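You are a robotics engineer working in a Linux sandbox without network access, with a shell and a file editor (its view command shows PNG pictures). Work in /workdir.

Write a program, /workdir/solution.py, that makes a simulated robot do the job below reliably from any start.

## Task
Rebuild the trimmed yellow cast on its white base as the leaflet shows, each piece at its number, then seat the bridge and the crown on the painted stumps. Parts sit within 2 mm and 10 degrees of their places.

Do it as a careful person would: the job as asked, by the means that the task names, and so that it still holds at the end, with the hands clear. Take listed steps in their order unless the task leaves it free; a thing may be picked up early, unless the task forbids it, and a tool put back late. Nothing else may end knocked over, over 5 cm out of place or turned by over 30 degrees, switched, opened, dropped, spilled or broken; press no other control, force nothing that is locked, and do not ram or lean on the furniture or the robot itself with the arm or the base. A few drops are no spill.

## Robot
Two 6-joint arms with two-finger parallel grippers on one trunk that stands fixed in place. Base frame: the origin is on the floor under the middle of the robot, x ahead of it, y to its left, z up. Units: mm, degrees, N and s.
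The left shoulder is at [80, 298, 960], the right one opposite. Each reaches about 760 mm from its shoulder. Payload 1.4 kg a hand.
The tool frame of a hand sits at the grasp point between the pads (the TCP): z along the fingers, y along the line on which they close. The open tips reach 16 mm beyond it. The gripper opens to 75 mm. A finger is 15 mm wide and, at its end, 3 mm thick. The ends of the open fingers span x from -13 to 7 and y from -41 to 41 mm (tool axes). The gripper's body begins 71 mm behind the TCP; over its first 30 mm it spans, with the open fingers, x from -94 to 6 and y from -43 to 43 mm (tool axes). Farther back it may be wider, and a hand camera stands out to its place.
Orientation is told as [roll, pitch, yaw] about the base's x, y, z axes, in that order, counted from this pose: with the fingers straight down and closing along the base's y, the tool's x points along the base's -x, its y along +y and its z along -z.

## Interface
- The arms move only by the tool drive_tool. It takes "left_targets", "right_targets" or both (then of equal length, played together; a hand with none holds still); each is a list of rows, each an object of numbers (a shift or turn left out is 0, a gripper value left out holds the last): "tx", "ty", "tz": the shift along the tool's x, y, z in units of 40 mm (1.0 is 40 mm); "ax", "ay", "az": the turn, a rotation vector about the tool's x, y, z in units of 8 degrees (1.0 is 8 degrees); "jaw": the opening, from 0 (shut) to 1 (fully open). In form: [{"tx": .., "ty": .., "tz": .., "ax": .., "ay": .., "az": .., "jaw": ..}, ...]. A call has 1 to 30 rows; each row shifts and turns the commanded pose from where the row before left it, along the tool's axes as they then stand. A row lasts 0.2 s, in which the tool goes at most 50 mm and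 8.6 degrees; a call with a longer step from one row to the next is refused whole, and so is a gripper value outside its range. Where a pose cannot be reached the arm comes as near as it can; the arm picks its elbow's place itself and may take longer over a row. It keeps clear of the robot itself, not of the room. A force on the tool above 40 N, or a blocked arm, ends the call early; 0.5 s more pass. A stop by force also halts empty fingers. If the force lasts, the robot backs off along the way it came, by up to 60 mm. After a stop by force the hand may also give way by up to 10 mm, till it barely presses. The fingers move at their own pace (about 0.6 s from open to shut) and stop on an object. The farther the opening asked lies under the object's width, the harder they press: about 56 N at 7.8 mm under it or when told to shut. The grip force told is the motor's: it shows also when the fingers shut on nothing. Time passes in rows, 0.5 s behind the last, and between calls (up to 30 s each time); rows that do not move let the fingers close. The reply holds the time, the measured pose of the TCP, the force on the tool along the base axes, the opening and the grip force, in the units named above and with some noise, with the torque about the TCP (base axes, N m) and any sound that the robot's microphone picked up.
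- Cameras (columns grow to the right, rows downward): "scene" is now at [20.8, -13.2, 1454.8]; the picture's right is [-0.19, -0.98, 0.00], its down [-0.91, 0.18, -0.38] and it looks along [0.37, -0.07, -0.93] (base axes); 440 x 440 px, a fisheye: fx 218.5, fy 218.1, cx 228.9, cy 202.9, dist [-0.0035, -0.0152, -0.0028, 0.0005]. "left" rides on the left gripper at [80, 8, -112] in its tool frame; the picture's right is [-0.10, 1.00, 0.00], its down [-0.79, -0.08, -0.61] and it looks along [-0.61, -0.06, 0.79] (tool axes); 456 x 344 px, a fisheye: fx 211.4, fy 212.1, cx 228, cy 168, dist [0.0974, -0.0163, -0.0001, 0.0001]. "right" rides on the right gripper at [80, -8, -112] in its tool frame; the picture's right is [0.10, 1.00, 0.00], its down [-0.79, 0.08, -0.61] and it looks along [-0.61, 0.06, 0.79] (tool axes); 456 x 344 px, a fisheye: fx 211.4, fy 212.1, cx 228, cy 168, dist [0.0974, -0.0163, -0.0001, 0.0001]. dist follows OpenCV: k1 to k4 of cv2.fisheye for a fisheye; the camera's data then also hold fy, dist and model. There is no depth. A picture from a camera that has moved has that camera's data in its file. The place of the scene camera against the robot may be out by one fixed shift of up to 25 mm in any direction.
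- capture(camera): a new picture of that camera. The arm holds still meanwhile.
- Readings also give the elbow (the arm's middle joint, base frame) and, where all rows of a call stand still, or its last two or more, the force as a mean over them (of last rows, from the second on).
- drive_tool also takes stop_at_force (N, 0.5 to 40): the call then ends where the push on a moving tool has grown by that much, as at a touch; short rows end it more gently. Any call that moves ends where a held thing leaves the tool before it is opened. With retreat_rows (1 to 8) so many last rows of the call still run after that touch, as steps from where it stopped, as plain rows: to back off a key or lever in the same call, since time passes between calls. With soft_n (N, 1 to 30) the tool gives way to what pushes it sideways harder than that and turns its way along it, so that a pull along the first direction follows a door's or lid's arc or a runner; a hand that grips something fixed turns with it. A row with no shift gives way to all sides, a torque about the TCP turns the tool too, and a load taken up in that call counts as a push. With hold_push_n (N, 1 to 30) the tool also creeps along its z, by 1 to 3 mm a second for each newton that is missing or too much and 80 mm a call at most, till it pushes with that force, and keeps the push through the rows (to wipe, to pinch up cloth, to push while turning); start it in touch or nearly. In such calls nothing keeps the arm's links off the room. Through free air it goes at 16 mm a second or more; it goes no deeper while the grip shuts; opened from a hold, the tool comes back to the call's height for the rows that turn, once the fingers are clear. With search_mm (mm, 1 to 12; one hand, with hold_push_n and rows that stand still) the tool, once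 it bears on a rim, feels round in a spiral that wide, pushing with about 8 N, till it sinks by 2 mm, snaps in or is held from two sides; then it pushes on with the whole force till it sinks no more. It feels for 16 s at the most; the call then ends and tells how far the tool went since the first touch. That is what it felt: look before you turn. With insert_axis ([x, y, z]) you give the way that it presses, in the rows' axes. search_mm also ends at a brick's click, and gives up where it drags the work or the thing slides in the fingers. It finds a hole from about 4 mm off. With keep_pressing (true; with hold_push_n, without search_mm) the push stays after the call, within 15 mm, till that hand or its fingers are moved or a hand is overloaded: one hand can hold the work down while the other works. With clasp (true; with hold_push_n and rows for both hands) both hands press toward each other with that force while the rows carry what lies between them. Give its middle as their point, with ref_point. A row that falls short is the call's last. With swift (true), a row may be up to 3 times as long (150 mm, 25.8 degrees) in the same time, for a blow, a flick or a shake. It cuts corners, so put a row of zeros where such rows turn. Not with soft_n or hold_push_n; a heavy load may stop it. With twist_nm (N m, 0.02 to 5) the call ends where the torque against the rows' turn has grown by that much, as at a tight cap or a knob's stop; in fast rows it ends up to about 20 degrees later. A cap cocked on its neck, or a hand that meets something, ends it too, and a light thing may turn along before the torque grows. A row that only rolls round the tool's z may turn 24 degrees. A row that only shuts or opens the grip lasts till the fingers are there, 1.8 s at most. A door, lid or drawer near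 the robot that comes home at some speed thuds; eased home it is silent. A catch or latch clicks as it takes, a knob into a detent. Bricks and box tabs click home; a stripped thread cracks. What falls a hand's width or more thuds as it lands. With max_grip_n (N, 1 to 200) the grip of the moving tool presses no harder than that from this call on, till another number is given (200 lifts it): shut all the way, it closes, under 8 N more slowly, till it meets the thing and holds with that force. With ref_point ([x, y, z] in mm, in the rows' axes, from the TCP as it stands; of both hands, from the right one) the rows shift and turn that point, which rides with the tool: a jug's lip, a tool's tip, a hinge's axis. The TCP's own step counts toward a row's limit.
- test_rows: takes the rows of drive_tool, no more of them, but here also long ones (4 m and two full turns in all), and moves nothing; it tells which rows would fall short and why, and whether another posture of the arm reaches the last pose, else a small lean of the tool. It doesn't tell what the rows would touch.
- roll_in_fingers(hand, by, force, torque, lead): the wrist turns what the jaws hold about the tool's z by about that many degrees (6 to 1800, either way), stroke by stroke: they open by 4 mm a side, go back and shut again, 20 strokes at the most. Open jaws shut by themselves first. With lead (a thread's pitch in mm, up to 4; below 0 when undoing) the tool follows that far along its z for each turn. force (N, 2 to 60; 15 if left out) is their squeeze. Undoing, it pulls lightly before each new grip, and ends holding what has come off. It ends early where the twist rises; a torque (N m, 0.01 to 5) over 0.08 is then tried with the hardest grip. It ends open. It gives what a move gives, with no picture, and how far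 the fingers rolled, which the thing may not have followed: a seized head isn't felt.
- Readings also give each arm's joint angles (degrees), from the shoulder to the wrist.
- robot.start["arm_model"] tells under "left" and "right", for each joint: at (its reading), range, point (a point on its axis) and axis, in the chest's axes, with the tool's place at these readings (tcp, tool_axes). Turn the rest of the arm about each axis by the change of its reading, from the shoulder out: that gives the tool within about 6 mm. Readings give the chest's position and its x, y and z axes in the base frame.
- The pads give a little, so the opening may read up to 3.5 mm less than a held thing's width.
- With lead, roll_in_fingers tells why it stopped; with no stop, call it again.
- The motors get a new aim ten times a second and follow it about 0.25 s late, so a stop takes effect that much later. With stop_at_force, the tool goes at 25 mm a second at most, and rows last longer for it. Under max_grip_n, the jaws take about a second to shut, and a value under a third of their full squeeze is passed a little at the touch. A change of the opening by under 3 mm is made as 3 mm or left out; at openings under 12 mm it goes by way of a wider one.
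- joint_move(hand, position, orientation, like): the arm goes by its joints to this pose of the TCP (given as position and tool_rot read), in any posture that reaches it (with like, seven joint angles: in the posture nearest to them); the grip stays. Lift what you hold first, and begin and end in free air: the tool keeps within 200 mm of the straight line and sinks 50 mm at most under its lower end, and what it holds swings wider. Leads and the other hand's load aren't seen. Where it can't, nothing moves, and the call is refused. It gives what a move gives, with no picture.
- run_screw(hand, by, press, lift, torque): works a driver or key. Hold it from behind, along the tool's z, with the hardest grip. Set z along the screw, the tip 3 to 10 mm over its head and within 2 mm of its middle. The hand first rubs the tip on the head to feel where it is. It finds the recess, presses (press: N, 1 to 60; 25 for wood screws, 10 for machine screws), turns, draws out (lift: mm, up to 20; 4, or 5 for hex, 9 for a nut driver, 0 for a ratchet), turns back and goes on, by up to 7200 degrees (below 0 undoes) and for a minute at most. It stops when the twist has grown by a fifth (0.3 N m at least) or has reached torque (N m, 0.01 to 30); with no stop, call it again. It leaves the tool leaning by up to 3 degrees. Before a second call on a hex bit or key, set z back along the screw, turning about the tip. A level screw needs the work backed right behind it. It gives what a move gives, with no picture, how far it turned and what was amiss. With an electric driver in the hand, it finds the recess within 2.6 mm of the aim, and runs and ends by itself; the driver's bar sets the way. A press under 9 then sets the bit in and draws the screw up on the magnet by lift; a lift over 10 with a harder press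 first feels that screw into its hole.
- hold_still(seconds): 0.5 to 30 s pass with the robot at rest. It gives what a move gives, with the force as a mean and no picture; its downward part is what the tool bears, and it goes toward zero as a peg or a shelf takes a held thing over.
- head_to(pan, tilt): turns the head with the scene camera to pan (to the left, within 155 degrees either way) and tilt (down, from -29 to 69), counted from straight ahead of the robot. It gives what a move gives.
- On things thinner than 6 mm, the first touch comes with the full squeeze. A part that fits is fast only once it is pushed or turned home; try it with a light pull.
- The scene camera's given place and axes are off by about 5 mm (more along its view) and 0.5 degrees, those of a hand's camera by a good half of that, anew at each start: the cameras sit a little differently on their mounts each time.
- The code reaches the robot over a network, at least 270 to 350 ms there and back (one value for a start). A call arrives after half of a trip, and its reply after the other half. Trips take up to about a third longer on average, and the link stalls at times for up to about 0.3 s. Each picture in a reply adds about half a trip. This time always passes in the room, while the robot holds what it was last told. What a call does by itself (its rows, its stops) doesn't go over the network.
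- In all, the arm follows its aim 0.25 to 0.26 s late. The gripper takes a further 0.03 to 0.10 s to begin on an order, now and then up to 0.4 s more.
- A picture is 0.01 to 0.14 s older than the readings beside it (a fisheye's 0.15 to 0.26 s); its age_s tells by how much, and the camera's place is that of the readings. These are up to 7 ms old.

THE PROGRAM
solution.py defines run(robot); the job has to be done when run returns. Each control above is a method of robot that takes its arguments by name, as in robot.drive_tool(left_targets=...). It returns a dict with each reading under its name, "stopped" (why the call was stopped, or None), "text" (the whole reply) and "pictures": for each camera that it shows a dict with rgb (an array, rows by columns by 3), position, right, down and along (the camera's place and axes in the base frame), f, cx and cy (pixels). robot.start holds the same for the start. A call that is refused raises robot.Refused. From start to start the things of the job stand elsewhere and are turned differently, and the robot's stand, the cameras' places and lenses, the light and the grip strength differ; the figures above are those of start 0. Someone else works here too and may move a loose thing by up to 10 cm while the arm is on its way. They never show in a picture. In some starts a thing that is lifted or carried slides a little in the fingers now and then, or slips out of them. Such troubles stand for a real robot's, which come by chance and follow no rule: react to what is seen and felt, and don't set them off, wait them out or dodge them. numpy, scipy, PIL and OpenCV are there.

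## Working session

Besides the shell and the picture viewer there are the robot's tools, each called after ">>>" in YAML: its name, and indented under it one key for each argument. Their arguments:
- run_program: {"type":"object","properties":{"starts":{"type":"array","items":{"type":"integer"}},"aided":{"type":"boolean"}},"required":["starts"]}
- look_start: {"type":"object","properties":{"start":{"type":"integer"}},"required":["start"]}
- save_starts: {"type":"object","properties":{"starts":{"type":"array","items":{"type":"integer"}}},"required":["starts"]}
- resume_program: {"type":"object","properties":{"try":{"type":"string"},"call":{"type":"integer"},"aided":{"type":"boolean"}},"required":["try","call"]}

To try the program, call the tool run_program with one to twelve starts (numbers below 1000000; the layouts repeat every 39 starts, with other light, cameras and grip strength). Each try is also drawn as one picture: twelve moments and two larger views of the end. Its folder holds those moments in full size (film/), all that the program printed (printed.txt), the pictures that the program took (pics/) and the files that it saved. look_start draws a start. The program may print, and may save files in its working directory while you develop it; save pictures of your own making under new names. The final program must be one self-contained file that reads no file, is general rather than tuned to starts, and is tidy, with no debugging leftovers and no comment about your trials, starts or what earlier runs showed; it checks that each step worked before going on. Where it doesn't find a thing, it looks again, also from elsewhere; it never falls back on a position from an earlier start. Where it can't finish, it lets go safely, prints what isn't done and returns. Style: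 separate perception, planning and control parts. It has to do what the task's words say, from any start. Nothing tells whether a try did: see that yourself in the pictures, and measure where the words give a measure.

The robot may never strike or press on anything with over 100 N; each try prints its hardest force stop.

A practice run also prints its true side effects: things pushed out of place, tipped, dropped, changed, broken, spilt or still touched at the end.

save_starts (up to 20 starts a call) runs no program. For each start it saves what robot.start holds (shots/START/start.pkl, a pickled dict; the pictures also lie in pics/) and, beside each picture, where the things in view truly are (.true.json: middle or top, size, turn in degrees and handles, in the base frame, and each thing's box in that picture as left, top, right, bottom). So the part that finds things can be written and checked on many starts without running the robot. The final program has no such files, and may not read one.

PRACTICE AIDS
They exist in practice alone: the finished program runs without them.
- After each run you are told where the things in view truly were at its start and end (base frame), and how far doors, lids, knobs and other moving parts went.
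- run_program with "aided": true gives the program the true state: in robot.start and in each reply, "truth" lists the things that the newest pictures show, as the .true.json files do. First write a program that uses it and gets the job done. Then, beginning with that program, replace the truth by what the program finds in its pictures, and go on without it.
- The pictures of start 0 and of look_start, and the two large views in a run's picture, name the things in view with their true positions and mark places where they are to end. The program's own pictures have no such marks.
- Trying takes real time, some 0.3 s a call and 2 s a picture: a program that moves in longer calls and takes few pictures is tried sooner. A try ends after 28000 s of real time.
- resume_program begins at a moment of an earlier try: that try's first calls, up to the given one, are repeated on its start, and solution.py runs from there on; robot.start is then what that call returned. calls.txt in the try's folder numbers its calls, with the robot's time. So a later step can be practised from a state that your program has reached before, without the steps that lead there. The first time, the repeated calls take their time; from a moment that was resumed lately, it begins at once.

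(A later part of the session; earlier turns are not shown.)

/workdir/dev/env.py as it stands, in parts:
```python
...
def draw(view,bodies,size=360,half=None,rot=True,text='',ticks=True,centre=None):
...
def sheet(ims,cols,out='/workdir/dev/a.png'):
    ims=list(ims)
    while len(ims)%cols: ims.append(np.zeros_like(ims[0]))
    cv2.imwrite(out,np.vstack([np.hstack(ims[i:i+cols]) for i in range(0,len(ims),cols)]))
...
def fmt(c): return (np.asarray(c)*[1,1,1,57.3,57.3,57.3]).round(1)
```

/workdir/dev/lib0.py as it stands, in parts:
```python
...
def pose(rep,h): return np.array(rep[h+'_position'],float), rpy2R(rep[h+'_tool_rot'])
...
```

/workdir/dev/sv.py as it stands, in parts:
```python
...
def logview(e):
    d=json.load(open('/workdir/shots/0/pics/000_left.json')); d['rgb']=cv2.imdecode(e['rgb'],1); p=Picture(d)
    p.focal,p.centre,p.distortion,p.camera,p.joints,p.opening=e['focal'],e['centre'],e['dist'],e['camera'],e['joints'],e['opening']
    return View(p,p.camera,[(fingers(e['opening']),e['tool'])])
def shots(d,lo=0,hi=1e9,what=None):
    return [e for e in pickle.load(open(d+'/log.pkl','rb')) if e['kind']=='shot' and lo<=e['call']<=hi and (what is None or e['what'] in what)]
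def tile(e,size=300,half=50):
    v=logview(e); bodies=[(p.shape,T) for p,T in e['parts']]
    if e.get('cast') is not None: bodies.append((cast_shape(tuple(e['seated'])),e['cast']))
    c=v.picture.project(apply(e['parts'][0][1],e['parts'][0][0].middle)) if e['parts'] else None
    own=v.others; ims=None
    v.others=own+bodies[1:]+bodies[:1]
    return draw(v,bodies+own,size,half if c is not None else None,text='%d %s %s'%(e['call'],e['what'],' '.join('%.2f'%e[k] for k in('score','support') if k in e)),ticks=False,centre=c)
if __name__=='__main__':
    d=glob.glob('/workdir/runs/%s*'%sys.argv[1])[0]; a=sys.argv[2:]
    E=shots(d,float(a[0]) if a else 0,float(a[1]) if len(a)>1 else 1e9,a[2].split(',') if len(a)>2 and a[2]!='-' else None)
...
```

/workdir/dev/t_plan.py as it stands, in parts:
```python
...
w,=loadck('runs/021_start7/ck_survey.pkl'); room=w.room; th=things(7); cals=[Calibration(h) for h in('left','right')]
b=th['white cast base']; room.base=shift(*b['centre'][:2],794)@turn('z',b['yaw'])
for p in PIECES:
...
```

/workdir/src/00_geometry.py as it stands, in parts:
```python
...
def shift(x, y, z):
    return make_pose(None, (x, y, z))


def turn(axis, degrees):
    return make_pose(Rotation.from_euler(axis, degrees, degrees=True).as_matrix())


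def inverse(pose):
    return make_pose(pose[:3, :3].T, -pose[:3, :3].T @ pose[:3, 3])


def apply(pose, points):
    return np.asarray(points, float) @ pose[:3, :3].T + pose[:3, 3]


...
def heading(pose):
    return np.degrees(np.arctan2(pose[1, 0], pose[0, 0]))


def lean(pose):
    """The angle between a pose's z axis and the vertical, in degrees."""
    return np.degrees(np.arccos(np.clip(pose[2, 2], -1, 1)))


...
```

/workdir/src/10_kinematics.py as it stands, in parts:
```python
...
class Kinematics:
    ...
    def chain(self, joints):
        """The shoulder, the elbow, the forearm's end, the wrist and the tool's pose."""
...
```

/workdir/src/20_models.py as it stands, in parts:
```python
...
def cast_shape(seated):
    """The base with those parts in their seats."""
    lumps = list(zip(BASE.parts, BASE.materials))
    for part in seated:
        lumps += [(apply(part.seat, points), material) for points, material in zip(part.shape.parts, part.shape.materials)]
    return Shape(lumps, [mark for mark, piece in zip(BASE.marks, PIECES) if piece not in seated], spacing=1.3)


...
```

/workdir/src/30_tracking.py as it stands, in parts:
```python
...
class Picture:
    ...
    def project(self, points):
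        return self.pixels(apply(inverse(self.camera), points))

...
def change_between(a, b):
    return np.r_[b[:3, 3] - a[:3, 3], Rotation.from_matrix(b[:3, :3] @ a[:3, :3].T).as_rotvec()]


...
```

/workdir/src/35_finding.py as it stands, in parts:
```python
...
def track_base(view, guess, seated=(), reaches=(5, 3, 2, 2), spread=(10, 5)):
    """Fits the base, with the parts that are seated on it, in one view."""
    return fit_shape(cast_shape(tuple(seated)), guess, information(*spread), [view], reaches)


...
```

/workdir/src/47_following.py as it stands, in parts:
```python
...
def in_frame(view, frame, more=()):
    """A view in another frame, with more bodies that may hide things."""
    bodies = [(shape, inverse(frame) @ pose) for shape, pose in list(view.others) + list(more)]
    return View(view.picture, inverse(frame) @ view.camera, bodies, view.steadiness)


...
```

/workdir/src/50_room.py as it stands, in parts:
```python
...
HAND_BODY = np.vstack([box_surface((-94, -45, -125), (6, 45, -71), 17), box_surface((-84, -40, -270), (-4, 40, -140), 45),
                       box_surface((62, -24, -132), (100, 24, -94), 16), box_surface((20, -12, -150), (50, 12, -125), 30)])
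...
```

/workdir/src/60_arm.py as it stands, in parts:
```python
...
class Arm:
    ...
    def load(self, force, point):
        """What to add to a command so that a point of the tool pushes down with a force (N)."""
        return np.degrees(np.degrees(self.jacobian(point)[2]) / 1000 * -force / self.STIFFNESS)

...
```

View /workdir/dev/a.png

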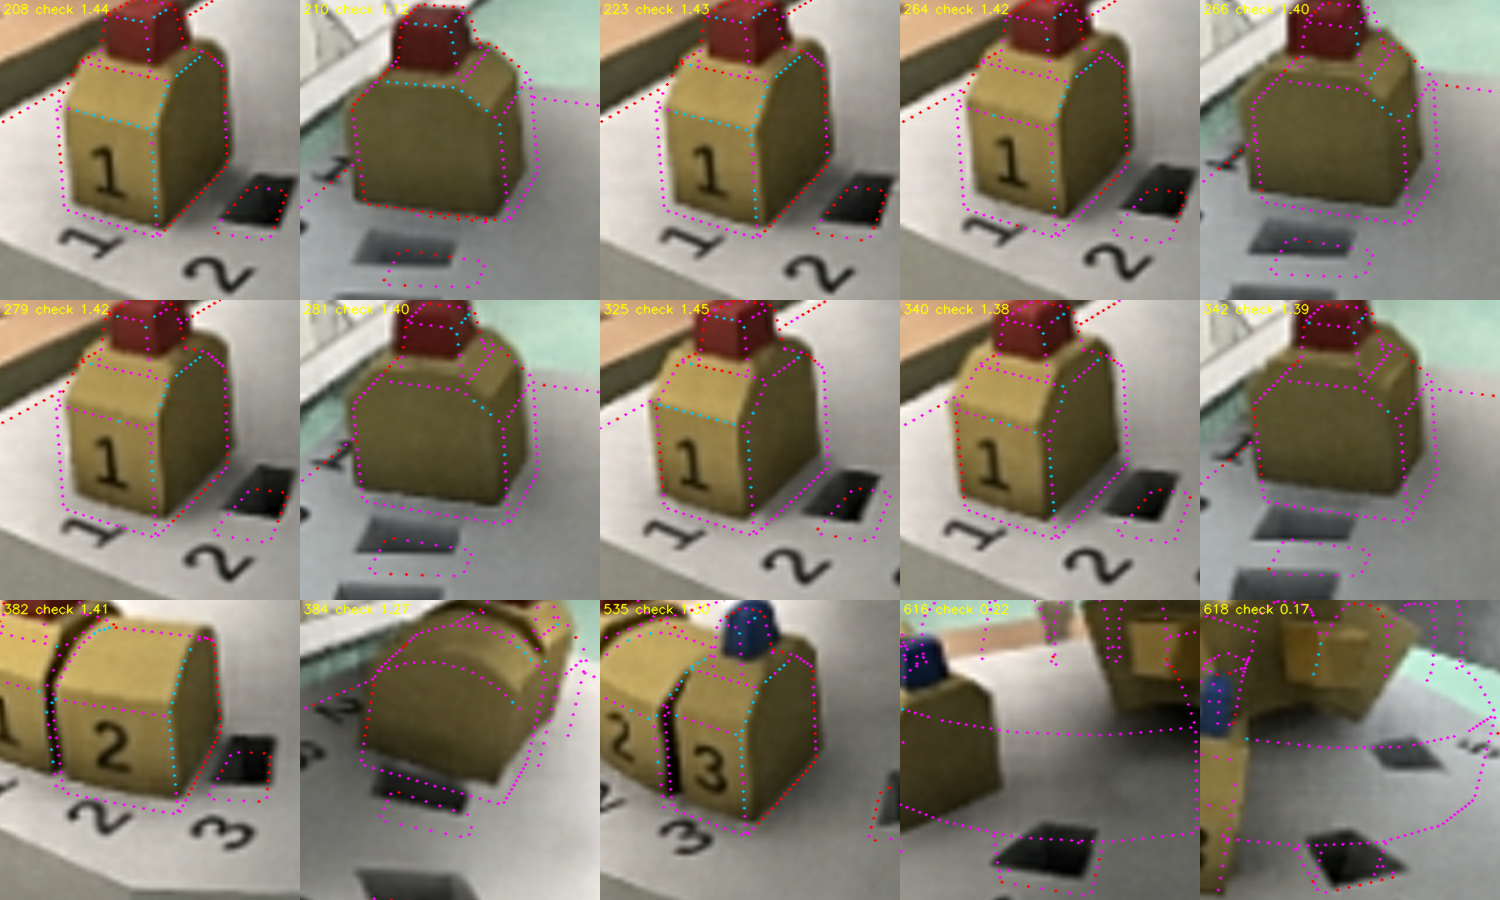

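```bash
cd /workdir && cat > dev/t.py <<'E'
exec(open('/workdir/dev/sv.py').read())
E=shots('runs/023_start5',what=['check'])+shots('runs/023_start2',what=['check'])
print([t for t in E[0]['truth']['things'] if 'red' in t['name']] if isinstance(E[0]['truth'],dict) else [t for t in E[0]['truth'] if 'red' in t['name']])
ims=[]
for e in [E[k] for k in (0,1,12,13,15,18,19,20)]:
    v=logview(e); part=e['parts'][0][0]; base=e['cast']; others=[o for o in e['seated'] if o is not part]
    fit=track_base(in_frame(v,np.eye(4),[(part.shape,base@part.seat)]),base,others,(6,4,2,2),(4,1.5))
    print(e['call'],round(fit.support,2),fmt(change_between(base,fit.pose)),fmt(e['d']),np.sqrt(np.diag(np.linalg.inv(fit.information)))[:3].round(2))
    b=[(cast_shape(tuple(others)),fit.pose),(part.shape,fit.pose@part.seat)]; v.others+=b
    ims.append(draw(v,b,380,80,ticks=True,text=str(e['call']),centre=v.picture.project(apply(fit.pose@part.seat,(0,8,0)))))
sheet(ims,4)
E
python dev/t.py
```

```text
Traceback (most recent call last):
  File "/workdir/dev/t.py", line 1, in <module>
    exec(open('/workdir/dev/sv.py').read())
    ~~~~^^^^^^^^^^^^^^^^^^^^^^^^^^^^^^^^^^^
  File "<string>", line 16, in <module>
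IndexError: list index out of range
```

View /workdir/dev/a.png

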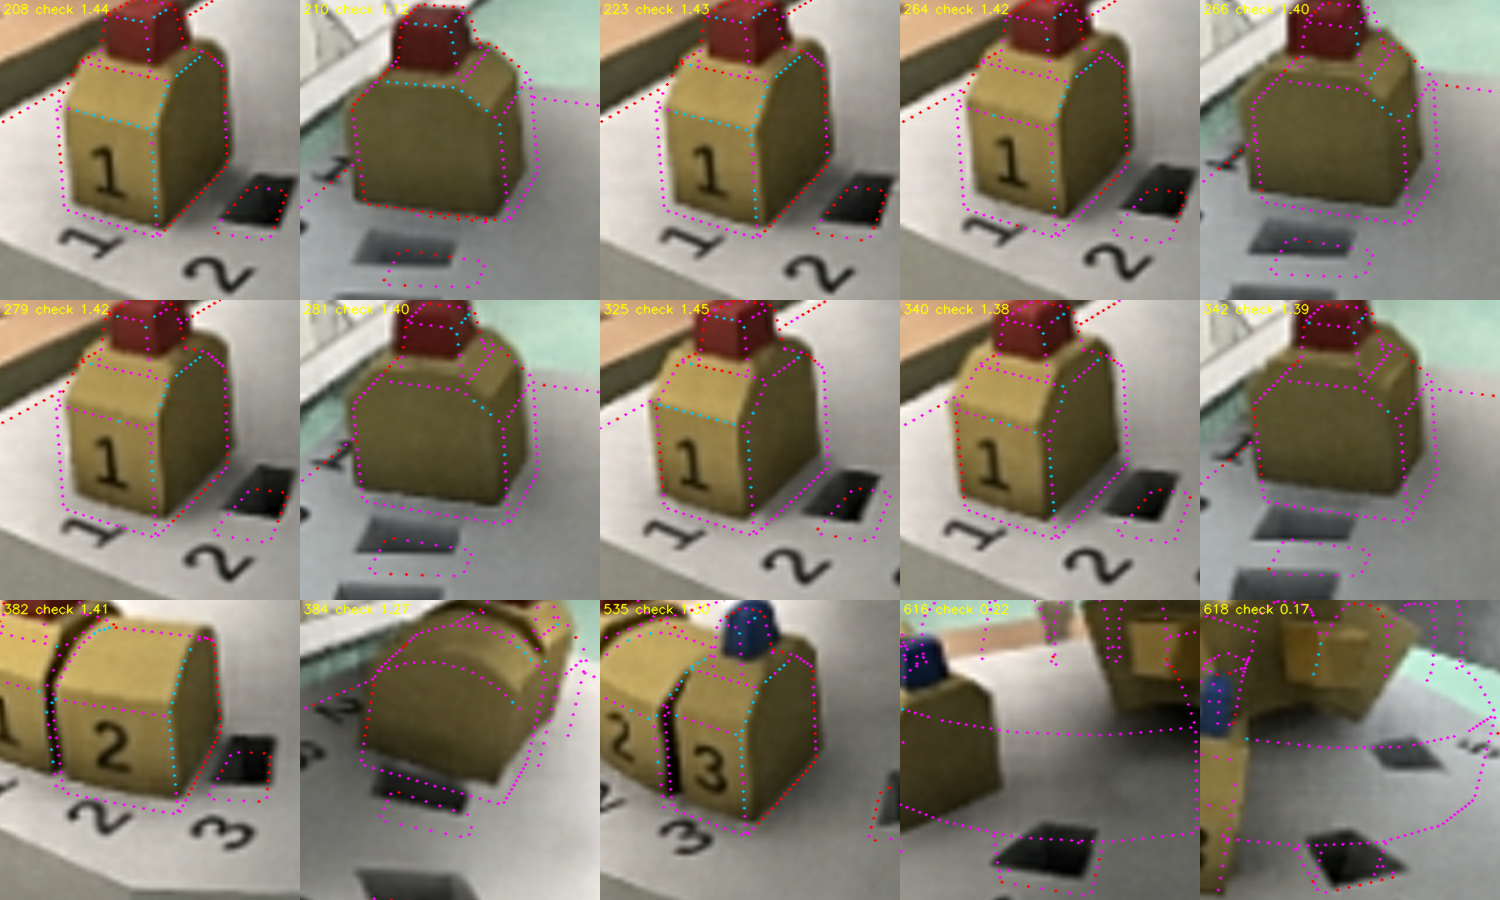

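```bash
cd /workdir && sed -i "s/^if __name__=='__main__':/if sys.argv[0].endswith('sv.py'):/" dev/sv.py && python dev/t.py
```

```text
[{'name': 'red die', 'centre': [494.0, 123.0, 798.0], 'size': [10.0, 14.0, 28.0], 'yaw': 143.0, 'tilt': 0, 'foot_top_z': [784.0, 812.0]}]
208 0.98 [-0.8 -0.4  0.9 -0.1 -0.2  0.2] [ 0.7 -1.4  1.3 -2.6  0.8  0.3] [0.03 0.06 0.03]
210 0.77 [ 4.6 -1.8 -1.3 -1.6 -0.7 -0.4] [ 0.3 -1.7  2.3 -0.4  1.7  0.3] [0.05 0.05 0.04]
382 0.93 [-0.4 -0.8  1.2 -0.  -0.2 -0. ] [ 0.6 -1.   1.   1.   0.5  1.1] [0.02 0.06 0.03]
384 0.91 [ 1.7  0.7  1.7 -0.2 -0.1  0.6] [ 0.5 -0.9  1.   0.6  0.4  1.4] [0.03 0.02 0.02]
535 0.92 [-0.9 -0.8  1.2 -0.   0.  -0.1] [-0.3  0.7  0.  -0.8  1.9 -0.1] [0.02 0.05 0.03]
155 0.96 [ 1.7  0.1  0.9 -0.2  0.2  0.6] [-0.3 -1.1  0.5 -3.7  0.5  0.3] [0.05 0.06 0.03]
157 0.97 [ 1.8  1.7  1.  -0.4 -0.   0.3] [-0.6 -0.8  0.4 -2.   0.9 -0.2] [0.05 0.02 0.03]
231 0.65 [ 2.   1.8  1.6 -0.6 -0.6  1.5] [-1.1  1.9  0.7  1.4 -0.3  0.2] [0.09 0.08 0.05]
```

View /workdir/dev/a.png

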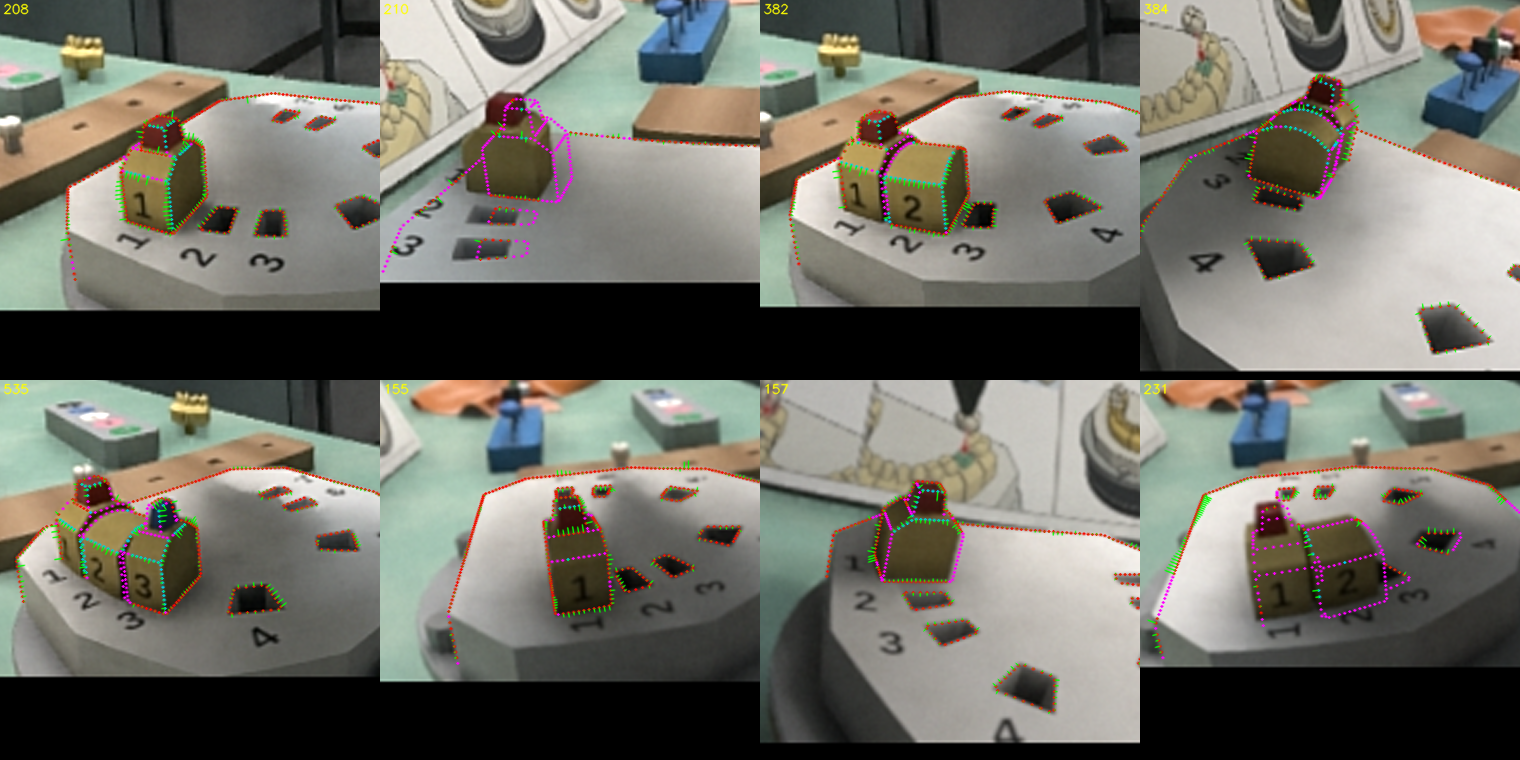

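```bash
cd /workdir && python dev/sv.py 023_start5 565 612 - 20 62; python - <<'E'
import sys; sys.argv=['x']
exec(open('/workdir/dev/sv.py').read())
for e in pickle.load(open('runs/023_start5/log.pkl','rb')):
    if 565<=e['call']<=612:
        if e['kind']=='held': print(e['call'],'steady %.2f %.2f'%e['steady'][:2],fmt(e['steady'][2]),'free %.2f %.2f'%e['free'][:2],fmt(e['free'][2]))
        elif e['kind']=='shot':
            t=[t for t in e['truth'] if 'short' in t['name']]
            print('   ',e['call'],e['what'],'open',e['opening'],'est',apply(e['parts'][0][1],e['parts'][0][0].middle).round(1),round(lean(e['parts'][0][1])),round(heading(e['parts'][0][1])),t and (t[0]['centre'],t[0]['tilt'],t[0]['yaw']))
E
```

```text
    565 sight open 27.7 est [386.7  -9.1 759.2] 1 41 ([384.0, -10.0, 755.0], 0, 41.0)
    567 sight open 27.7 est [384.  -11.3 759. ] 1 40 ([384.0, -10.0, 755.0], 0, 41.0)
    569 sight open 27.7 est [384.2 -12.  758.4] 1 42 ([384.0, -10.0, 755.0], 0, 41.0)
    572 sight open 27.7 est [386.4  -9.8 759.4] 2 41 ([384.0, -10.0, 755.0], 0, 41.0)
    574 sight open 27.7 est [384.9 -11.4 760. ] 2 40 ([384.0, -10.0, 755.0], 0, 41.0)
    576 sight open 27.7 est [384.7 -11.4 759. ] 1 40 ([384.0, -10.0, 755.0], 0, 41.0)
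    578 sight open 27.7 est [384.8 -11.2 759.3] 2 41 ([384.0, -10.0, 755.0], 0, 41.0)
582 steady 0.63 0.96 [ 0.1 -0.4 -0.8 -0.6  1.6  1.8] free 0.66 0.96 [ 1.3 -0.4 -2.8 -0.2  1.1  2.5]
    582 held open 14.1 est [383.4  -9.7 784. ] 3 38 ([383.0, -9.0, 780.0], 1, 38.0)
586 steady 0.56 0.86 [-0.3 -0.2 -0.4 -2.  -0.2  2.3] free 0.55 0.90 [ -5.4  -0.1   1.3  -2.3 -40.    1.7]
    586 held open 14.1 est [458.4 134.6 843.2] 2 -171 ([459.0, 135.0, 842.0], 1, -170.0)
588 steady 0.77 1.03 [-0.4 -0.2 -0.2 -2.1  0.6  2.5] free 0.76 1.02 [-0.5 -0.2 -0.2 -2.2 -0.1  2.6]
    588 held open 14.1 est [459.5 134.2 819.6] 0 -168 ([460.0, 135.0, 818.0], 2, -168.0)
590 steady 0.66 0.91 [-0.1 -0.2 -0.6 -1.9  0.6  2.4] free 0.68 0.92 [-0.1 -0.5 -1.3  0.2 -2.8  4. ]
    590 held open 14.1 est [459.  134.1 811.2] 1 -168 ([460.0, 135.0, 810.0], 3, -167.0)
592 steady 0.62 0.88 [ 0.  -0.1 -0.7 -1.9  0.4  2.3] free 0.63 0.88 [ 0.5 -0.2 -1.7 -1.5 -1.   3.2]
    592 held open 14.1 est [459.7 133.9 802.9] 0 -168 ([461.0, 134.0, 802.0], 3, -168.0)
594 steady 0.67 0.95 [-0.1 -0.2 -0.5 -1.7  0.4  3.1] free 0.66 0.94 [ 0.2 -0.3 -0.9 -1.4 -0.1  3.6]
    594 held open 14.1 est [459.7 134.2 800.5] 0 -169 ([461.0, 134.0, 800.0], 2, -168.0)
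596 steady 0.65 0.94 [-0.3 -0.3 -0.3 -1.5 -0.3  4. ] free 0.65 0.94 [-0.4 -0.5 -0.4 -0.4 -1.5  4.9]
    596 held open 14.1 est [460.  134.5 799.2] 1 -169 ([461.0, 134.0, 800.0], 2, -168.0)
598 steady 0.72 0.99 [-0.5 -0.4 -0.3 -0.4 -0.9  4.2] free 0.77 1.02 [-0.6 -0.5 -0.4 -0.1 -1.7  4.5]
    598 held open 14.1 est [460.1 134.7 798.2] 2 -169 ([461.0, 134.0, 800.0], 1, -168.0)
601 steady 0.64 0.97 [-0.5 -0.4 -0.3 -0.4 -1.   4.7] free 0.79 1.10 [-5.9  0.5 11.5 -2.   5.8 -0.9]
    601 held open 14.1 est [465.9 136.8 797.7] 5 -164 ([461.0, 134.0, 808.0], 1, -168.0)
603 steady 0.75 1.05 [-0.3  0.   0.5 -0.3  0.3 -0.1] free 0.76 1.08 [-1.  -0.1  1.5  0.2  0.4 -0.1]
    603 held open 14.1 est [465.  136.1 797.6] 6 -166 ([460.0, 134.0, 809.0], 1, -170.0)
605 steady 0.73 1.04 [-0.3  0.1  0.2 -0.5 -0.4 -0.2] free 0.71 1.03 [-0.8  0.1  0.9 -0.5 -0.8 -0.3]
    605 held open 14.1 est [461.  134.6 801.8] 6 -167 ([456.0, 132.0, 813.0], 2, -171.0)
607 steady 0.79 1.08 [-0.2  0.   0.3 -0.2  0.1  0. ] free 0.77 1.07 [-0.5 -0.1  0.7  0.3  0.5 -0.1]
    607 held open 14.1 est [461.  134.2 798.3] 7 -168 ([456.0, 132.0, 810.0], 2, -171.0)
609 steady 0.79 1.07 [-0.3  0.1  0.5 -0.4  0.4 -0.3] free 0.79 1.08 [-0.7  0.   1.4 -0.1  1.3 -0.5]
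    609 held open 14.1 est [461.6 134.9 797.2] 7 -167 ([456.0, 132.0, 810.0], 2, -171.0)
611 steady 0.80 1.09 [-0.4  0.   0.5 -0.3  0.1 -0.3] free 0.81 1.10 [-1.  -0.   1.4 -0.2  0.1 -0.5]
    611 held open 14.1 est [461.7 135.3 796.4] 7 -167 ([456.0, 132.0, 810.0], 2, -171.0)
```

View /workdir/dev/a.png

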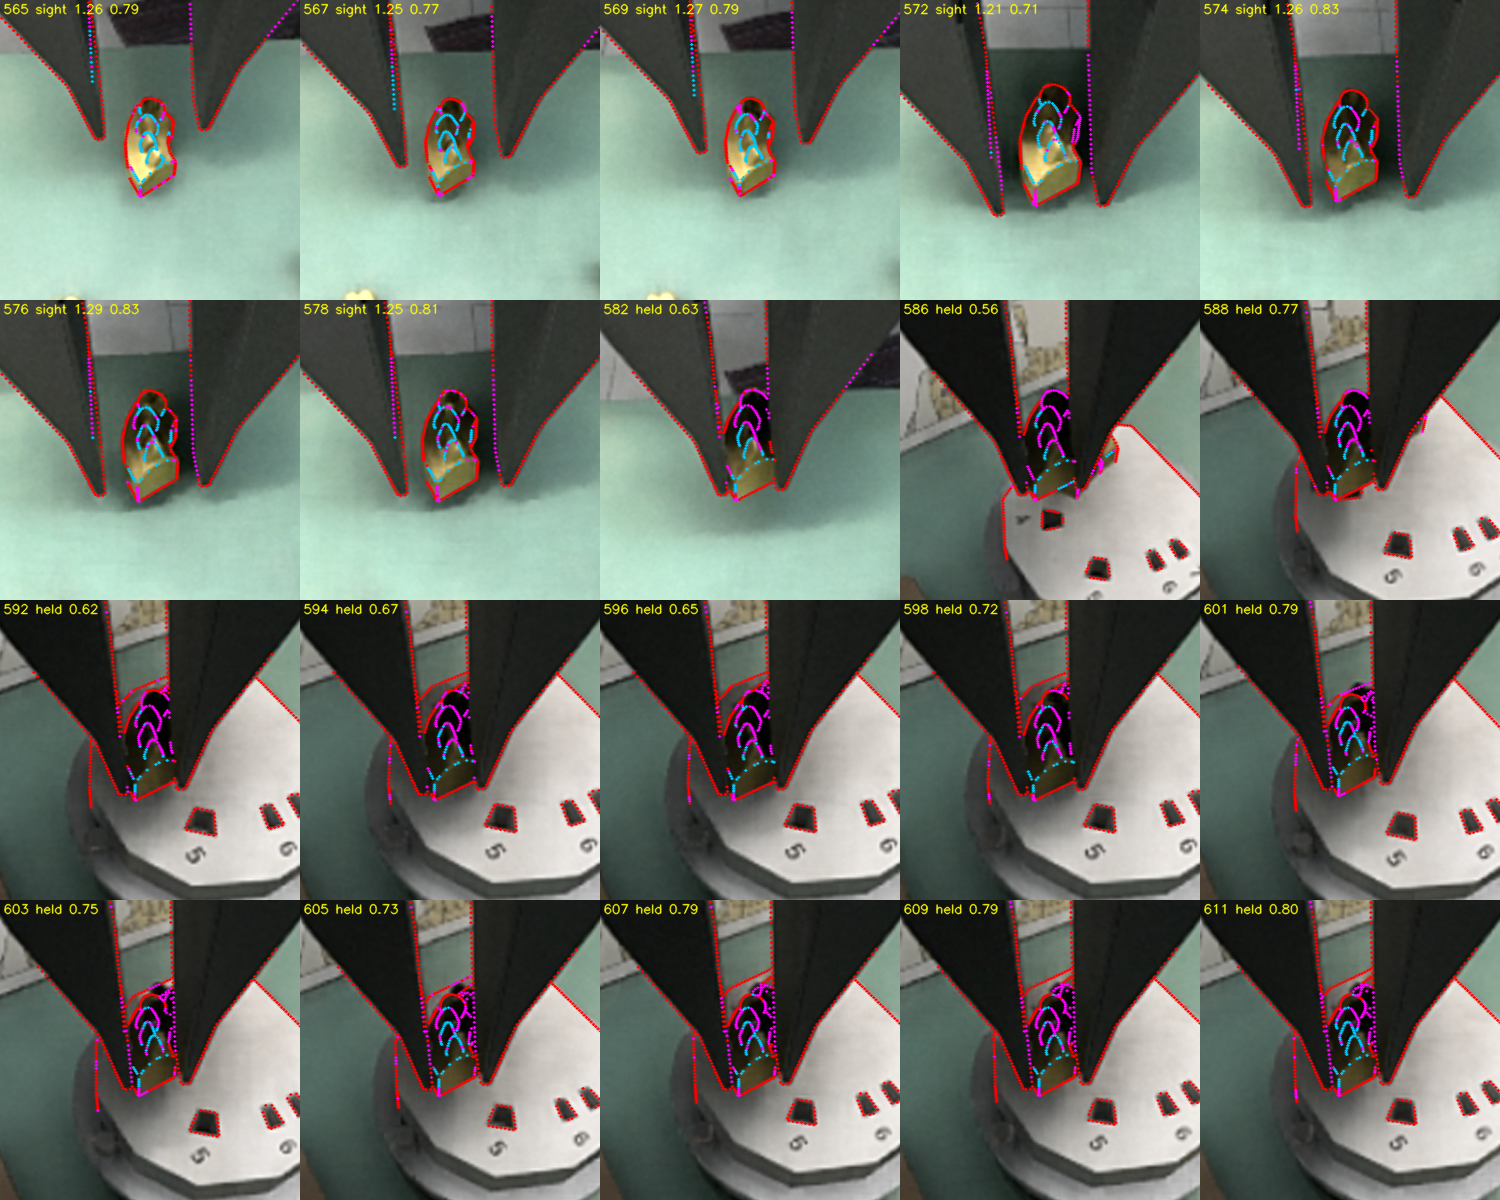

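```bash
cd /workdir && cat > dev/tr.py <<'E'
exec(open('/workdir/dev/sv.py').read())
def true_pose(e,part):
    t=[t for t in e['truth'] or [] if t['name'].endswith(part.name)]
    return t[0] if t else None
def table(d,lo=0,hi=1e9,what=None):
  for e in shots(d,lo,hi,what):
    if not e['parts']: continue
    p,T=e['parts'][0]; t=true_pose(e,p); b=[x for x in e['truth'] or [] if 'cast base' in x['name']]
    row='%d %s %-6s'%(e['call'],e['what'],p.name[:6])
    if e.get('cast') is not None and b and t:
        B=shift(*b[0]['centre'][:2],794)@turn('z',b[0]['yaw'])
        row+=' est %s true %s base err %s'%((apply(inverse(e['cast']@p.seat)@T,p.middle)-p.middle).round(1),(apply(inverse(B@p.seat),t['centre'])-p.middle).round(1),fmt(change_between(B,e['cast'])))
    elif t: row+=' err %s'%(apply(T,p.middle)-t['centre']).round(1)
    print(re.sub(' +',' ',row),'tilt',round(lean(T)),t and t['tilt'],'%.2f'%e.get('score',e.get('support')))
import re
if sys.argv[0].endswith('tr.py'):
    a=sys.argv; table(glob.glob('/workdir/runs/%s*'%a[1])[0],float(a[2]),float(a[3]),a[4].split(',') if len(a)>4 else None)
E
python dev/tr.py 023_start5 344 378; python dev/tr.py 023_start5 484 531;  python dev/tr.py 023_start2 158 227
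```

```text
345 sight gap pi err [0.8 2.3 0.9] tilt 1 0 1.13
347 sight gap pi err [0.6 1.7 0.4] tilt 1 0 1.13
350 sight gap pi err [1. 1.5 0.4] tilt 1 0 1.26
352 sight gap pi err [ 0.4 -0.8 -0.5] tilt 1 0 1.21
354 sight gap pi err [0.3 0.1 0.3] tilt 1 0 1.17
356 sight gap pi err [ 0.3 -0.2 -0.2] tilt 2 0 1.19
360 held gap pi err [ 0.8 -0. -0.5] tilt 2 1 0.75
363 held gap pi est [ 6.1 2.5 45.1] true [ 4.4 1.4 43.6] base err [ 1.5 1.1 -0.9 -0. 1. -0.7] tilt 1 1 0.87
365 held gap pi est [ 5.8 -2.3 20.7] true [ 4.1 -2.2 19.6] base err [ 1.2 -1.2 -0.9 -0.2 0.1 -0.8] tilt 1 1 0.75
367 held gap pi est [ 4.7 0.5 20.5] true [ 2.7 0.5 19.6] base err [ 2.2 0.5 -0.6 0. 0.3 -0.6] tilt 2 1 0.79
369 held gap pi est [ 3.9 -0. 11.8] true [ 2.7 0.5 10.6] base err [ 1.9 0.6 -0.7 0.1 0.3 -0.5] tilt 1 1 0.74
371 held gap pi est [ 1. -0. 4.5] true [-0.4 -0.1 3.6] base err [ 1.8 0.4 -1.1 -0. 0.4 -0.8] tilt 1 1 0.70
373 held gap pi est [ 0.5 -0.3 2.6] true [-0.4 -0.1 2.7] base err [ 1.6 0.4 -1.2 -0.1 0.3 -0.5] tilt 1 1 0.76
375 held gap pi est [ 0.8 -0.4 2.7] true [-0.4 -0.1 1.7] base err [ 1.5 0.1 -2.4 -0.2 0.4 -0.7] tilt 0 1 0.66
377 held gap pi est [ 0.6 -0.4 2.5] true [-0.4 -0.1 1.7] base err [ 1.5 -0.4 -3.3 -0.2 0.5 -0.7] tilt 2 1 0.72
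486 sight blue d err [-2.7 -5.1 -0.7] tilt 1 0 1.04
490 sight blue d err [ 1.3 -1. -0.2] tilt 1 0 0.97
492 sight blue d err [ 2. -0.5 -1.9] tilt 1 0 0.99
495 sight blue d err [ 0.5 -2.1 1.4] tilt 2 0 1.09
497 sight blue d err [ 2.1 -0.8 1.8] tilt 1 0 0.99
499 sight blue d err [ 1.6 -0.9 1.9] tilt 0 0 0.93
501 sight blue d err [ 1.7 -0.5 1.3] tilt 0 0 1.02
503 sight blue d err [ 1.9 -0.9 1.3] tilt 0 0 1.06
507 held blue d err [ 2.4 -0.2 1.3] tilt 1 1 0.78
510 held blue d est [ 5.2 1.5 45.3] true [ 4.2 0.4 45. ] base err [ 1.3 -0.2 -1.2 -0.2 0.3 -0.6] tilt 1 1 0.74
512 held blue d est [-0.6 -0.7 27.6] true [-1.4 -1.6 28. ] base err [ 0.6 -1.1 -1.3 -0.2 0.4 -0.9] tilt 1 1 0.63
514 held blue d est [ 5.2 2.5 20.6] true [ 4.9 1.7 21. ] base err [ 1.7 1. -0.7 0. 0. -0.5] tilt 1 2 0.75
516 held blue d est [ 4.8 -2.2 20.4] true [ 4.3 -2.8 20. ] base err [ 0.9 -1.3 -0.6 -0.1 0.1 -0.7] tilt 2 1 0.74
518 held blue d est [ 4.8 -1.5 12. ] true [ 4. -1.8 12. ] base err [ 1.2 -1.7 -0.5 -0.1 0.2 -0.9] tilt 1 1 0.73
520 held blue d est [ 3.1 1.4 15.7] true [ 2. 0.7 16. ] base err [ 2. 0.2 -0.8 0.1 0.2 -0.4] tilt 1 1 0.83
522 held blue d est [ 2.2 -2.4 16.8] true [ 1.1 -2.8 17. ] base err [ 1. -1.2 -1.1 -0.1 0.1 -0.6] tilt 2 1 0.70
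524 held blue d est [-0.4 0.2 7.2] true [-0.8 -0.3 8. ] base err [ 1.3 -1.1 -1.5 -0. 0.1 -0.6] tilt 1 1 0.77
526 held blue d est [-0.4 0.3 3.6] true [-0.8 -0.3 4. ] base err [ 1.5 -1. -1.2 0.1 0.3 -0.7] tilt 1 1 0.70
528 held blue d est [-0.5 0.3 3.2] true [-0.8 -0.3 4. ] base err [ 1.4 -0.6 -2.3 0.2 0.4 -0.5] tilt 0 1 0.72
530 held blue d est [-0.2 0.2 3.3] true [-0.8 -0.3 4. ] base err [ 1.9 -0.5 -3.4 0.1 0.4 -0.6] tilt 1 1 0.71
161 sight gap pi err [-1. -1.9 3.4] tilt 3 0 1.14
163 sight gap pi err [-0.9 -2.6 4.1] tilt 3 0 1.18
165 sight gap pi err [ 0.1 -1.6 2.5] tilt 3 0 1.23
168 sight gap pi err [2.5 0.5 7.7] tilt 5 0 1.24
170 sight gap pi err [1.5 0.3 6.9] tilt 2 0 1.10
172 sight gap pi err [1.8 0.4 7.3] tilt 2 0 1.13
174 sight gap pi err [2.1 0.1 7.5] tilt 4 0 1.09
176 sight gap pi err [ 1.7 -0.2 7. ] tilt 3 0 1.10
178 sight gap pi err [1.8 0.2 7. ] tilt 4 0 1.17
180 sight gap pi err [1.9 0.1 7.3] tilt 2 0 1.13
186 sight gap pi err [ 1. -2.3 3.3] tilt 2 0 1.20
188 sight gap pi err [ 1.1 -2.5 3. ] tilt 1 0 1.21
192 sight gap pi err [-0.4 -3.2 3.3] tilt 2 0 1.17
194 sight gap pi err [ 2. -2.4 3.2] tilt 2 0 1.23
196 sight gap pi err [ 2.6 -2. 3.1] tilt 2 0 1.27
198 sight gap pi err [ 2.3 -1.9 2.7] tilt 3 0 1.21
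200 sight gap pi err [ 2.7 -2.4 3.1] tilt 5 0 1.20
204 held gap pi err [ 2.1 -1.4 3.8] tilt 7 1 0.74
208 held gap pi est [ 1.5 0.8 43.3] true [ 1.6 0. 41.6] base err [ 1.6 1.5 -0.3 -0.1 -1.5 0.5] tilt 2 5 0.75
210 held gap pi est [ 4. -3.3 20.9] true [ 3.7 -3.4 18.6] base err [ 2.8 2.1 -0.1 -0.4 -0.8 0.6] tilt 1 8 0.79
212 held gap pi est [ 1.1 -1.1 22.9] true [ 1.3 -1.4 20.6] base err [ 1. 1. -0.2 -0.5 -0.9 0.7] tilt 2 7 0.82
214 held gap pi est [ 6.1 -1.7 15.3] true [ 5.4 -2.3 12.6] base err [ 3. 2.8 -0.1 -0.4 -0.7 0.7] tilt 0 7 0.79
216 held gap pi est [ 0.5 -0.9 12.2] true [-0.1 -1. 9.6] base err [ 1.3 0.1 -0.1 -0.5 -1. 0.8] tilt 2 7 0.61
218 held gap pi est [ 3.8 -0.7 11.7] true [ 3.5 -1.2 9.6] base err [ 1.3 0.7 0.4 -0. -0.9 0.7] tilt 3 6 0.73
220 held gap pi est [ 0.8 -0.8 6. ] true [-0.1 -1. 3.6] base err [ 0.7 1. -0.9 -0.4 -1.1 0.8] tilt 2 7 0.62
222 held gap pi est [ 0.2 -0.4 3.1] true [-0.1 -1. 1.7] base err [-0. -0.6 -1.6 -0.7 -1. 0.6] tilt 3 7 0.59
224 held gap pi est [ 0.1 -0.3 3.1] true [-0.1 -1. 0.7] base err [-0.9 -1.1 -2.8 -0.9 -1. 0.6] tilt 2 6 0.63
226 held gap pi est [ 0. -0.2 2.6] true [-0.1 -1. 0.7] base err [-1.5 -1.4 -4. -1.1 -0.8 0.7] tilt 2 5 0.58
```

```bash
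cd /workdir && cat > dev/t.py <<'E'
exec(open('/workdir/dev/sv.py').read())
ims=[]
for d in ('runs/023_start5','runs/023_start2'):
    L=pickle.load(open(d+'/log.pkl','rb'))
    print([(e['call'],round(float(e['z']),1),round(float(e['moved']),1)) for e in L if e['kind']=='lower'])
    S=shots(d,what=['sight']); print([(e['call'],round(float(e['score']),2)) for e in S if e['score']<1.0])
    ims+=[tile(e,300,40) for e in S if e['score']<0.8]
ims+=[tile(e,300,30) for e in shots('runs/023_start2') if e['call'] in(165,168,188,200,204,212,222)]
ims+=[tile(e,300,30) for e in shots('runs/023_start5') if e['call'] in(490,499,507,514,528,356)]
sheet(ims,5)
E
python dev/t.py; sed -n '160,183p' runs/023_start2/calls.txt | cut -c1-150
```

```text
[(183, 1.8, -0.0), (218, 0.9, 0.1), (274, 0.8, -0.0), (335, 0.7, -0.1), (349, 0.2, 0.5), (392, 0.6, -0.0), (466, 0.4, 0.1), (482, 1.9, 0.0), (494, 1.9, -0.4), (542, 0.6, 0.2), (557, 4.4, 0.0), (571, 2.9, -0.3)]
[(113, 0.87), (115, 0.92), (117, 0.77), (184, 1.0), (401, 0.7), (490, 0.97), (492, 0.99), (497, 0.99), (499, 0.93)]
[(120, 0.2, 0.2), (167, 29.4, 0.0), (190, -1.3, 3.2), (191, -4.5, 0.3), (241, 1.0, 0.1)]
[(116, 0.95)]
160 436.8 s joint_move
161 437.1 s capture
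162 438.8 s drive_tool
163 439.2 s capture
164 441.4 s drive_tool
165 441.8 s capture
166 444.5 s drive_tool
167 445.5 s drive_tool
168 445.9 s capture
169 448.3 s drive_tool
170 448.7 s capture
171 450.8 s drive_tool
172 451.1 s capture
173 453.3 s drive_tool
174 453.6 s capture
175 455.7 s drive_tool
176 456.1 s capture
177 458.2 s drive_tool
178 458.5 s capture
179 460.6 s drive_tool
180 460.9 s capture
181 462.3 s joint_move
182 464.8 s drive_tool
183 471.9 s drive_tool
```

View /workdir/dev/a.png

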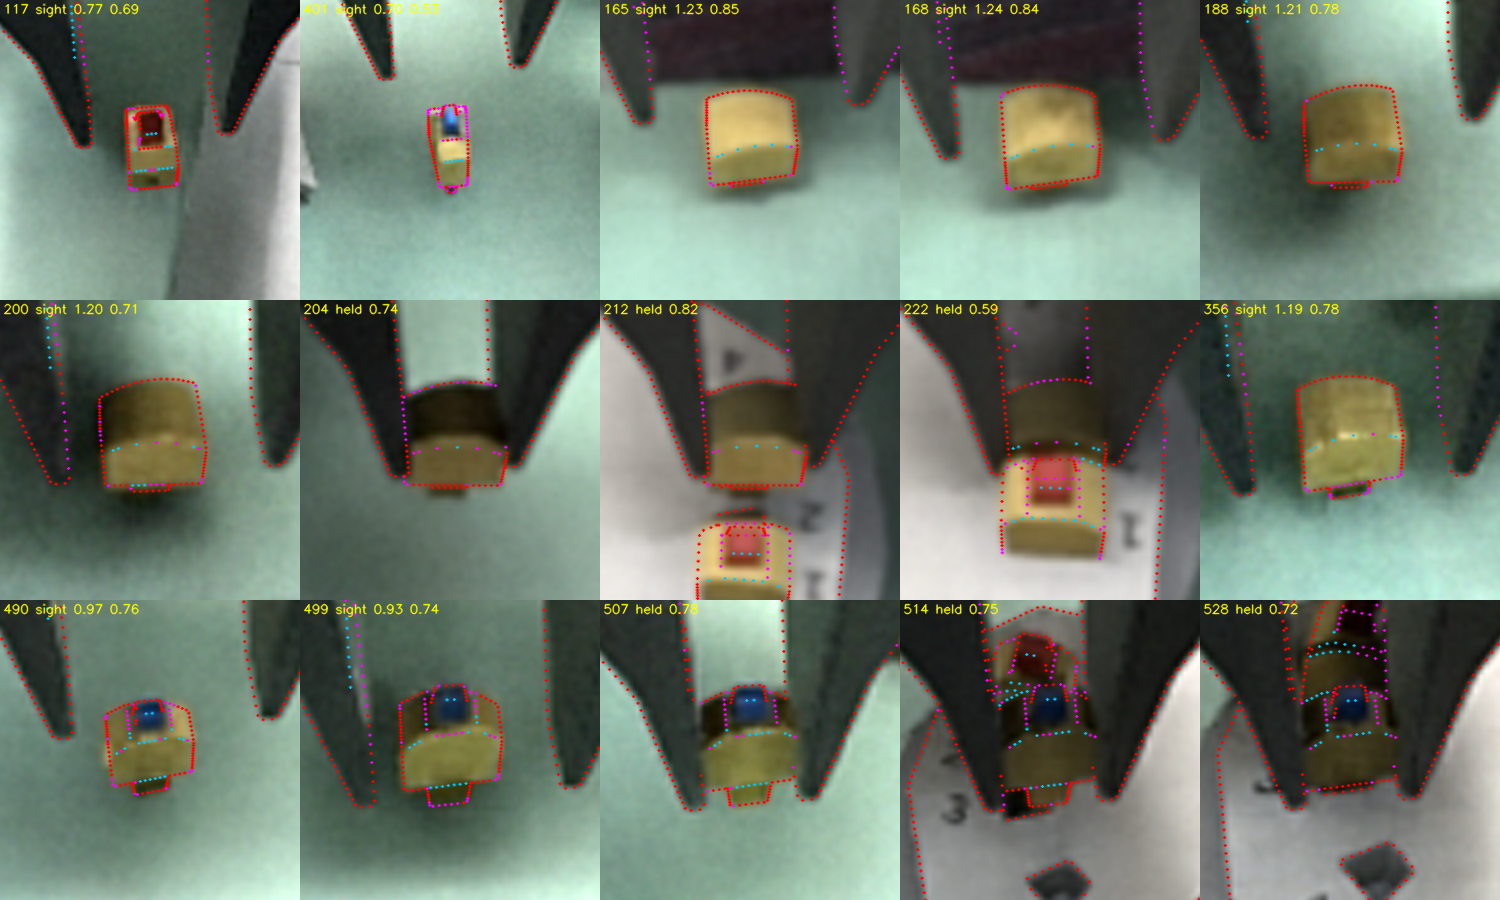

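```bash
cd /workdir && cat > dev/t.py <<'E'
exec(open('/workdir/dev/sv.py').read())
K=Kinematics('left')
for e in shots('runs/023_start2',160,201):
    T=e['tool']; B=apply(T,HAND_BODY); s,el,en,wr,_=K.chain(e['joints'])
    print(e['call'],e['joints'].round(1),T[:3,3].round(1),'yaw',round(heading(T)),'min x',B[B[:,0].argmin()].round(),'el',el.round(),'end',en.round(),'wr',wr.round())
E
python dev/t.py; ls runs/023_start2 runs/023_start2/film; ls runs/023_start2/pics | grep -c .
```

```text
161 [ 68.6  46.2  81.7  48.6  90.7 -61.5] [265.5 -74.2 797.4] yaw 50 min x [ 168. -117.  921.] el [ 137.  104. 1143.] end [ 221. -110. 1040.] wr [ 223. -114.  966.]
163 [ 68.6  46.   83.6  46.   89.4 -63.4] [263.  -76.3 790.1] yaw 48 min x [ 166. -113.  916.] el [ 137.  105. 1143.] end [ 220. -107. 1033.] wr [ 222. -112.  960.]
165 [ 68.2  46.2  81.4  48.5  88.3 -64.6] [263.9 -78.9 796.4] yaw 47 min x [ 168. -116.  870.] el [ 138.  104. 1143.] end [ 224. -110. 1040.] wr [ 226. -114.  967.]
168 [ 68.2  46.6  83.4  45.7  88.3 -64.1] [263.2 -77.3 785.7] yaw 48 min x [ 168. -115.  859.] el [ 139.  103. 1141.] end [ 223. -107. 1030.] wr [ 225. -112.  956.]
170 [ 66.7  47.7  83.4  45.9  85.9 -65.7] [265.9 -71.7 776.4] yaw 48 min x [ 174. -109.  854.] el [ 145.  102. 1138.] end [ 234. -103. 1021.] wr [ 235. -107.  947.]
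172 [ 66.6  47.8  83.2  46.2  85.4 -66.8] [265.4 -72.8 776.9] yaw 47 min x [ 174. -108.  856.] el [ 145.  102. 1138.] end [ 234. -104. 1022.] wr [ 236. -107.  948.]
174 [ 66.6  47.8  83.1  46.7  85.2 -68.6] [265.6 -73.  777.3] yaw 45 min x [ 173. -106.  856.] el [ 146.  102. 1137.] end [ 235. -104. 1023.] wr [ 236. -107.  949.]
176 [ 66.6  47.8  82.8  47.2  85.1 -71. ] [266.3 -74.  778.5] yaw 43 min x [ 173. -103.  858.] el [ 146.  102. 1137.] end [ 235. -104. 1024.] wr [ 236. -107.  950.]
178 [ 66.6  48.2  82.4  47.1  85.  -69.5] [266.2 -74.9 777.3] yaw 44 min x [ 173. -106.  857.] el [ 146.  101. 1136.] end [ 235. -106. 1023.] wr [ 237. -108.  949.]
180 [ 66.6  48.2  82.5  47.2  85.  -68.4] [265.  -73.1 776.5] yaw 45 min x [ 173. -107.  856.] el [ 146.  101. 1136.] end [ 235. -105. 1022.] wr [ 236. -108.  948.]
186 [ 57.8  40.5  90.5  46.   89.8 100. ] [261.6 -78.5 802.7] yaw -138 min x [ 171. -128.  935.] el [ 162.  138. 1161.] end [ 281.  -52. 1045.] wr [284. -55. 971.]
188 [ 58.6  41.3  93.   41.3  90.6 101.9] [260.5 -82.2 787.8] yaw -136 min x [ 168. -132.  918.] el [ 161.  134. 1158.] end [ 275.  -51. 1030.] wr [278. -56. 957.]
192 [ 58.5  45.2  93.4  37.3  90.2 101.5] [260.8 -83.5 759.6] yaw -137 min x [ 169. -133.  891.] el [ 168.  123. 1146.] end [ 277.  -53. 1002.] wr [280. -58. 928.]
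194 [ 58.8  42.4  95.3  37.5  90.6 103.7] [258.6 -81.4 771.4] yaw -135 min x [ 167. -133.  902.] el [ 163.  131. 1155.] end [ 271.  -48. 1014.] wr [274. -53. 940.]
196 [ 58.8  42.4  95.4  37.4  91.1 105.3] [260.6 -81.3 771. ] yaw -133 min x [ 170. -136.  901.] el [ 163.  131. 1155.] end [ 271.  -48. 1014.] wr [274. -53. 940.]
198 [ 58.8  42.4  95.5  36.5  91.3 102.6] [261.2 -81.8 770.4] yaw -136 min x [ 167. -131.  899.] el [ 163.  131. 1155.] end [ 271.  -48. 1013.] wr [275. -54. 939.]
200 [ 58.8  42.5  94.9  36.9  91.9 100.8] [263.  -82.4 772.3] yaw -138 min x [ 166. -129.  900.] el [ 163.  130. 1155.] end [ 272.  -49. 1015.] wr [276. -56. 942.]
runs/023_start2:
calls.txt
ck_0.pkl
ck_1.pkl
film
film.png
log.pkl
pics
printed.txt
solution.py

runs/023_start2/film:
00_0s.png
01_44s.png
02_112s.png
03_170s.png
04_288s.png
05_403s.png
06_636s.png
07_880s.png
08_1092s.png
09_1282s.png
10_1591s.png
11_1863s.png
626
```

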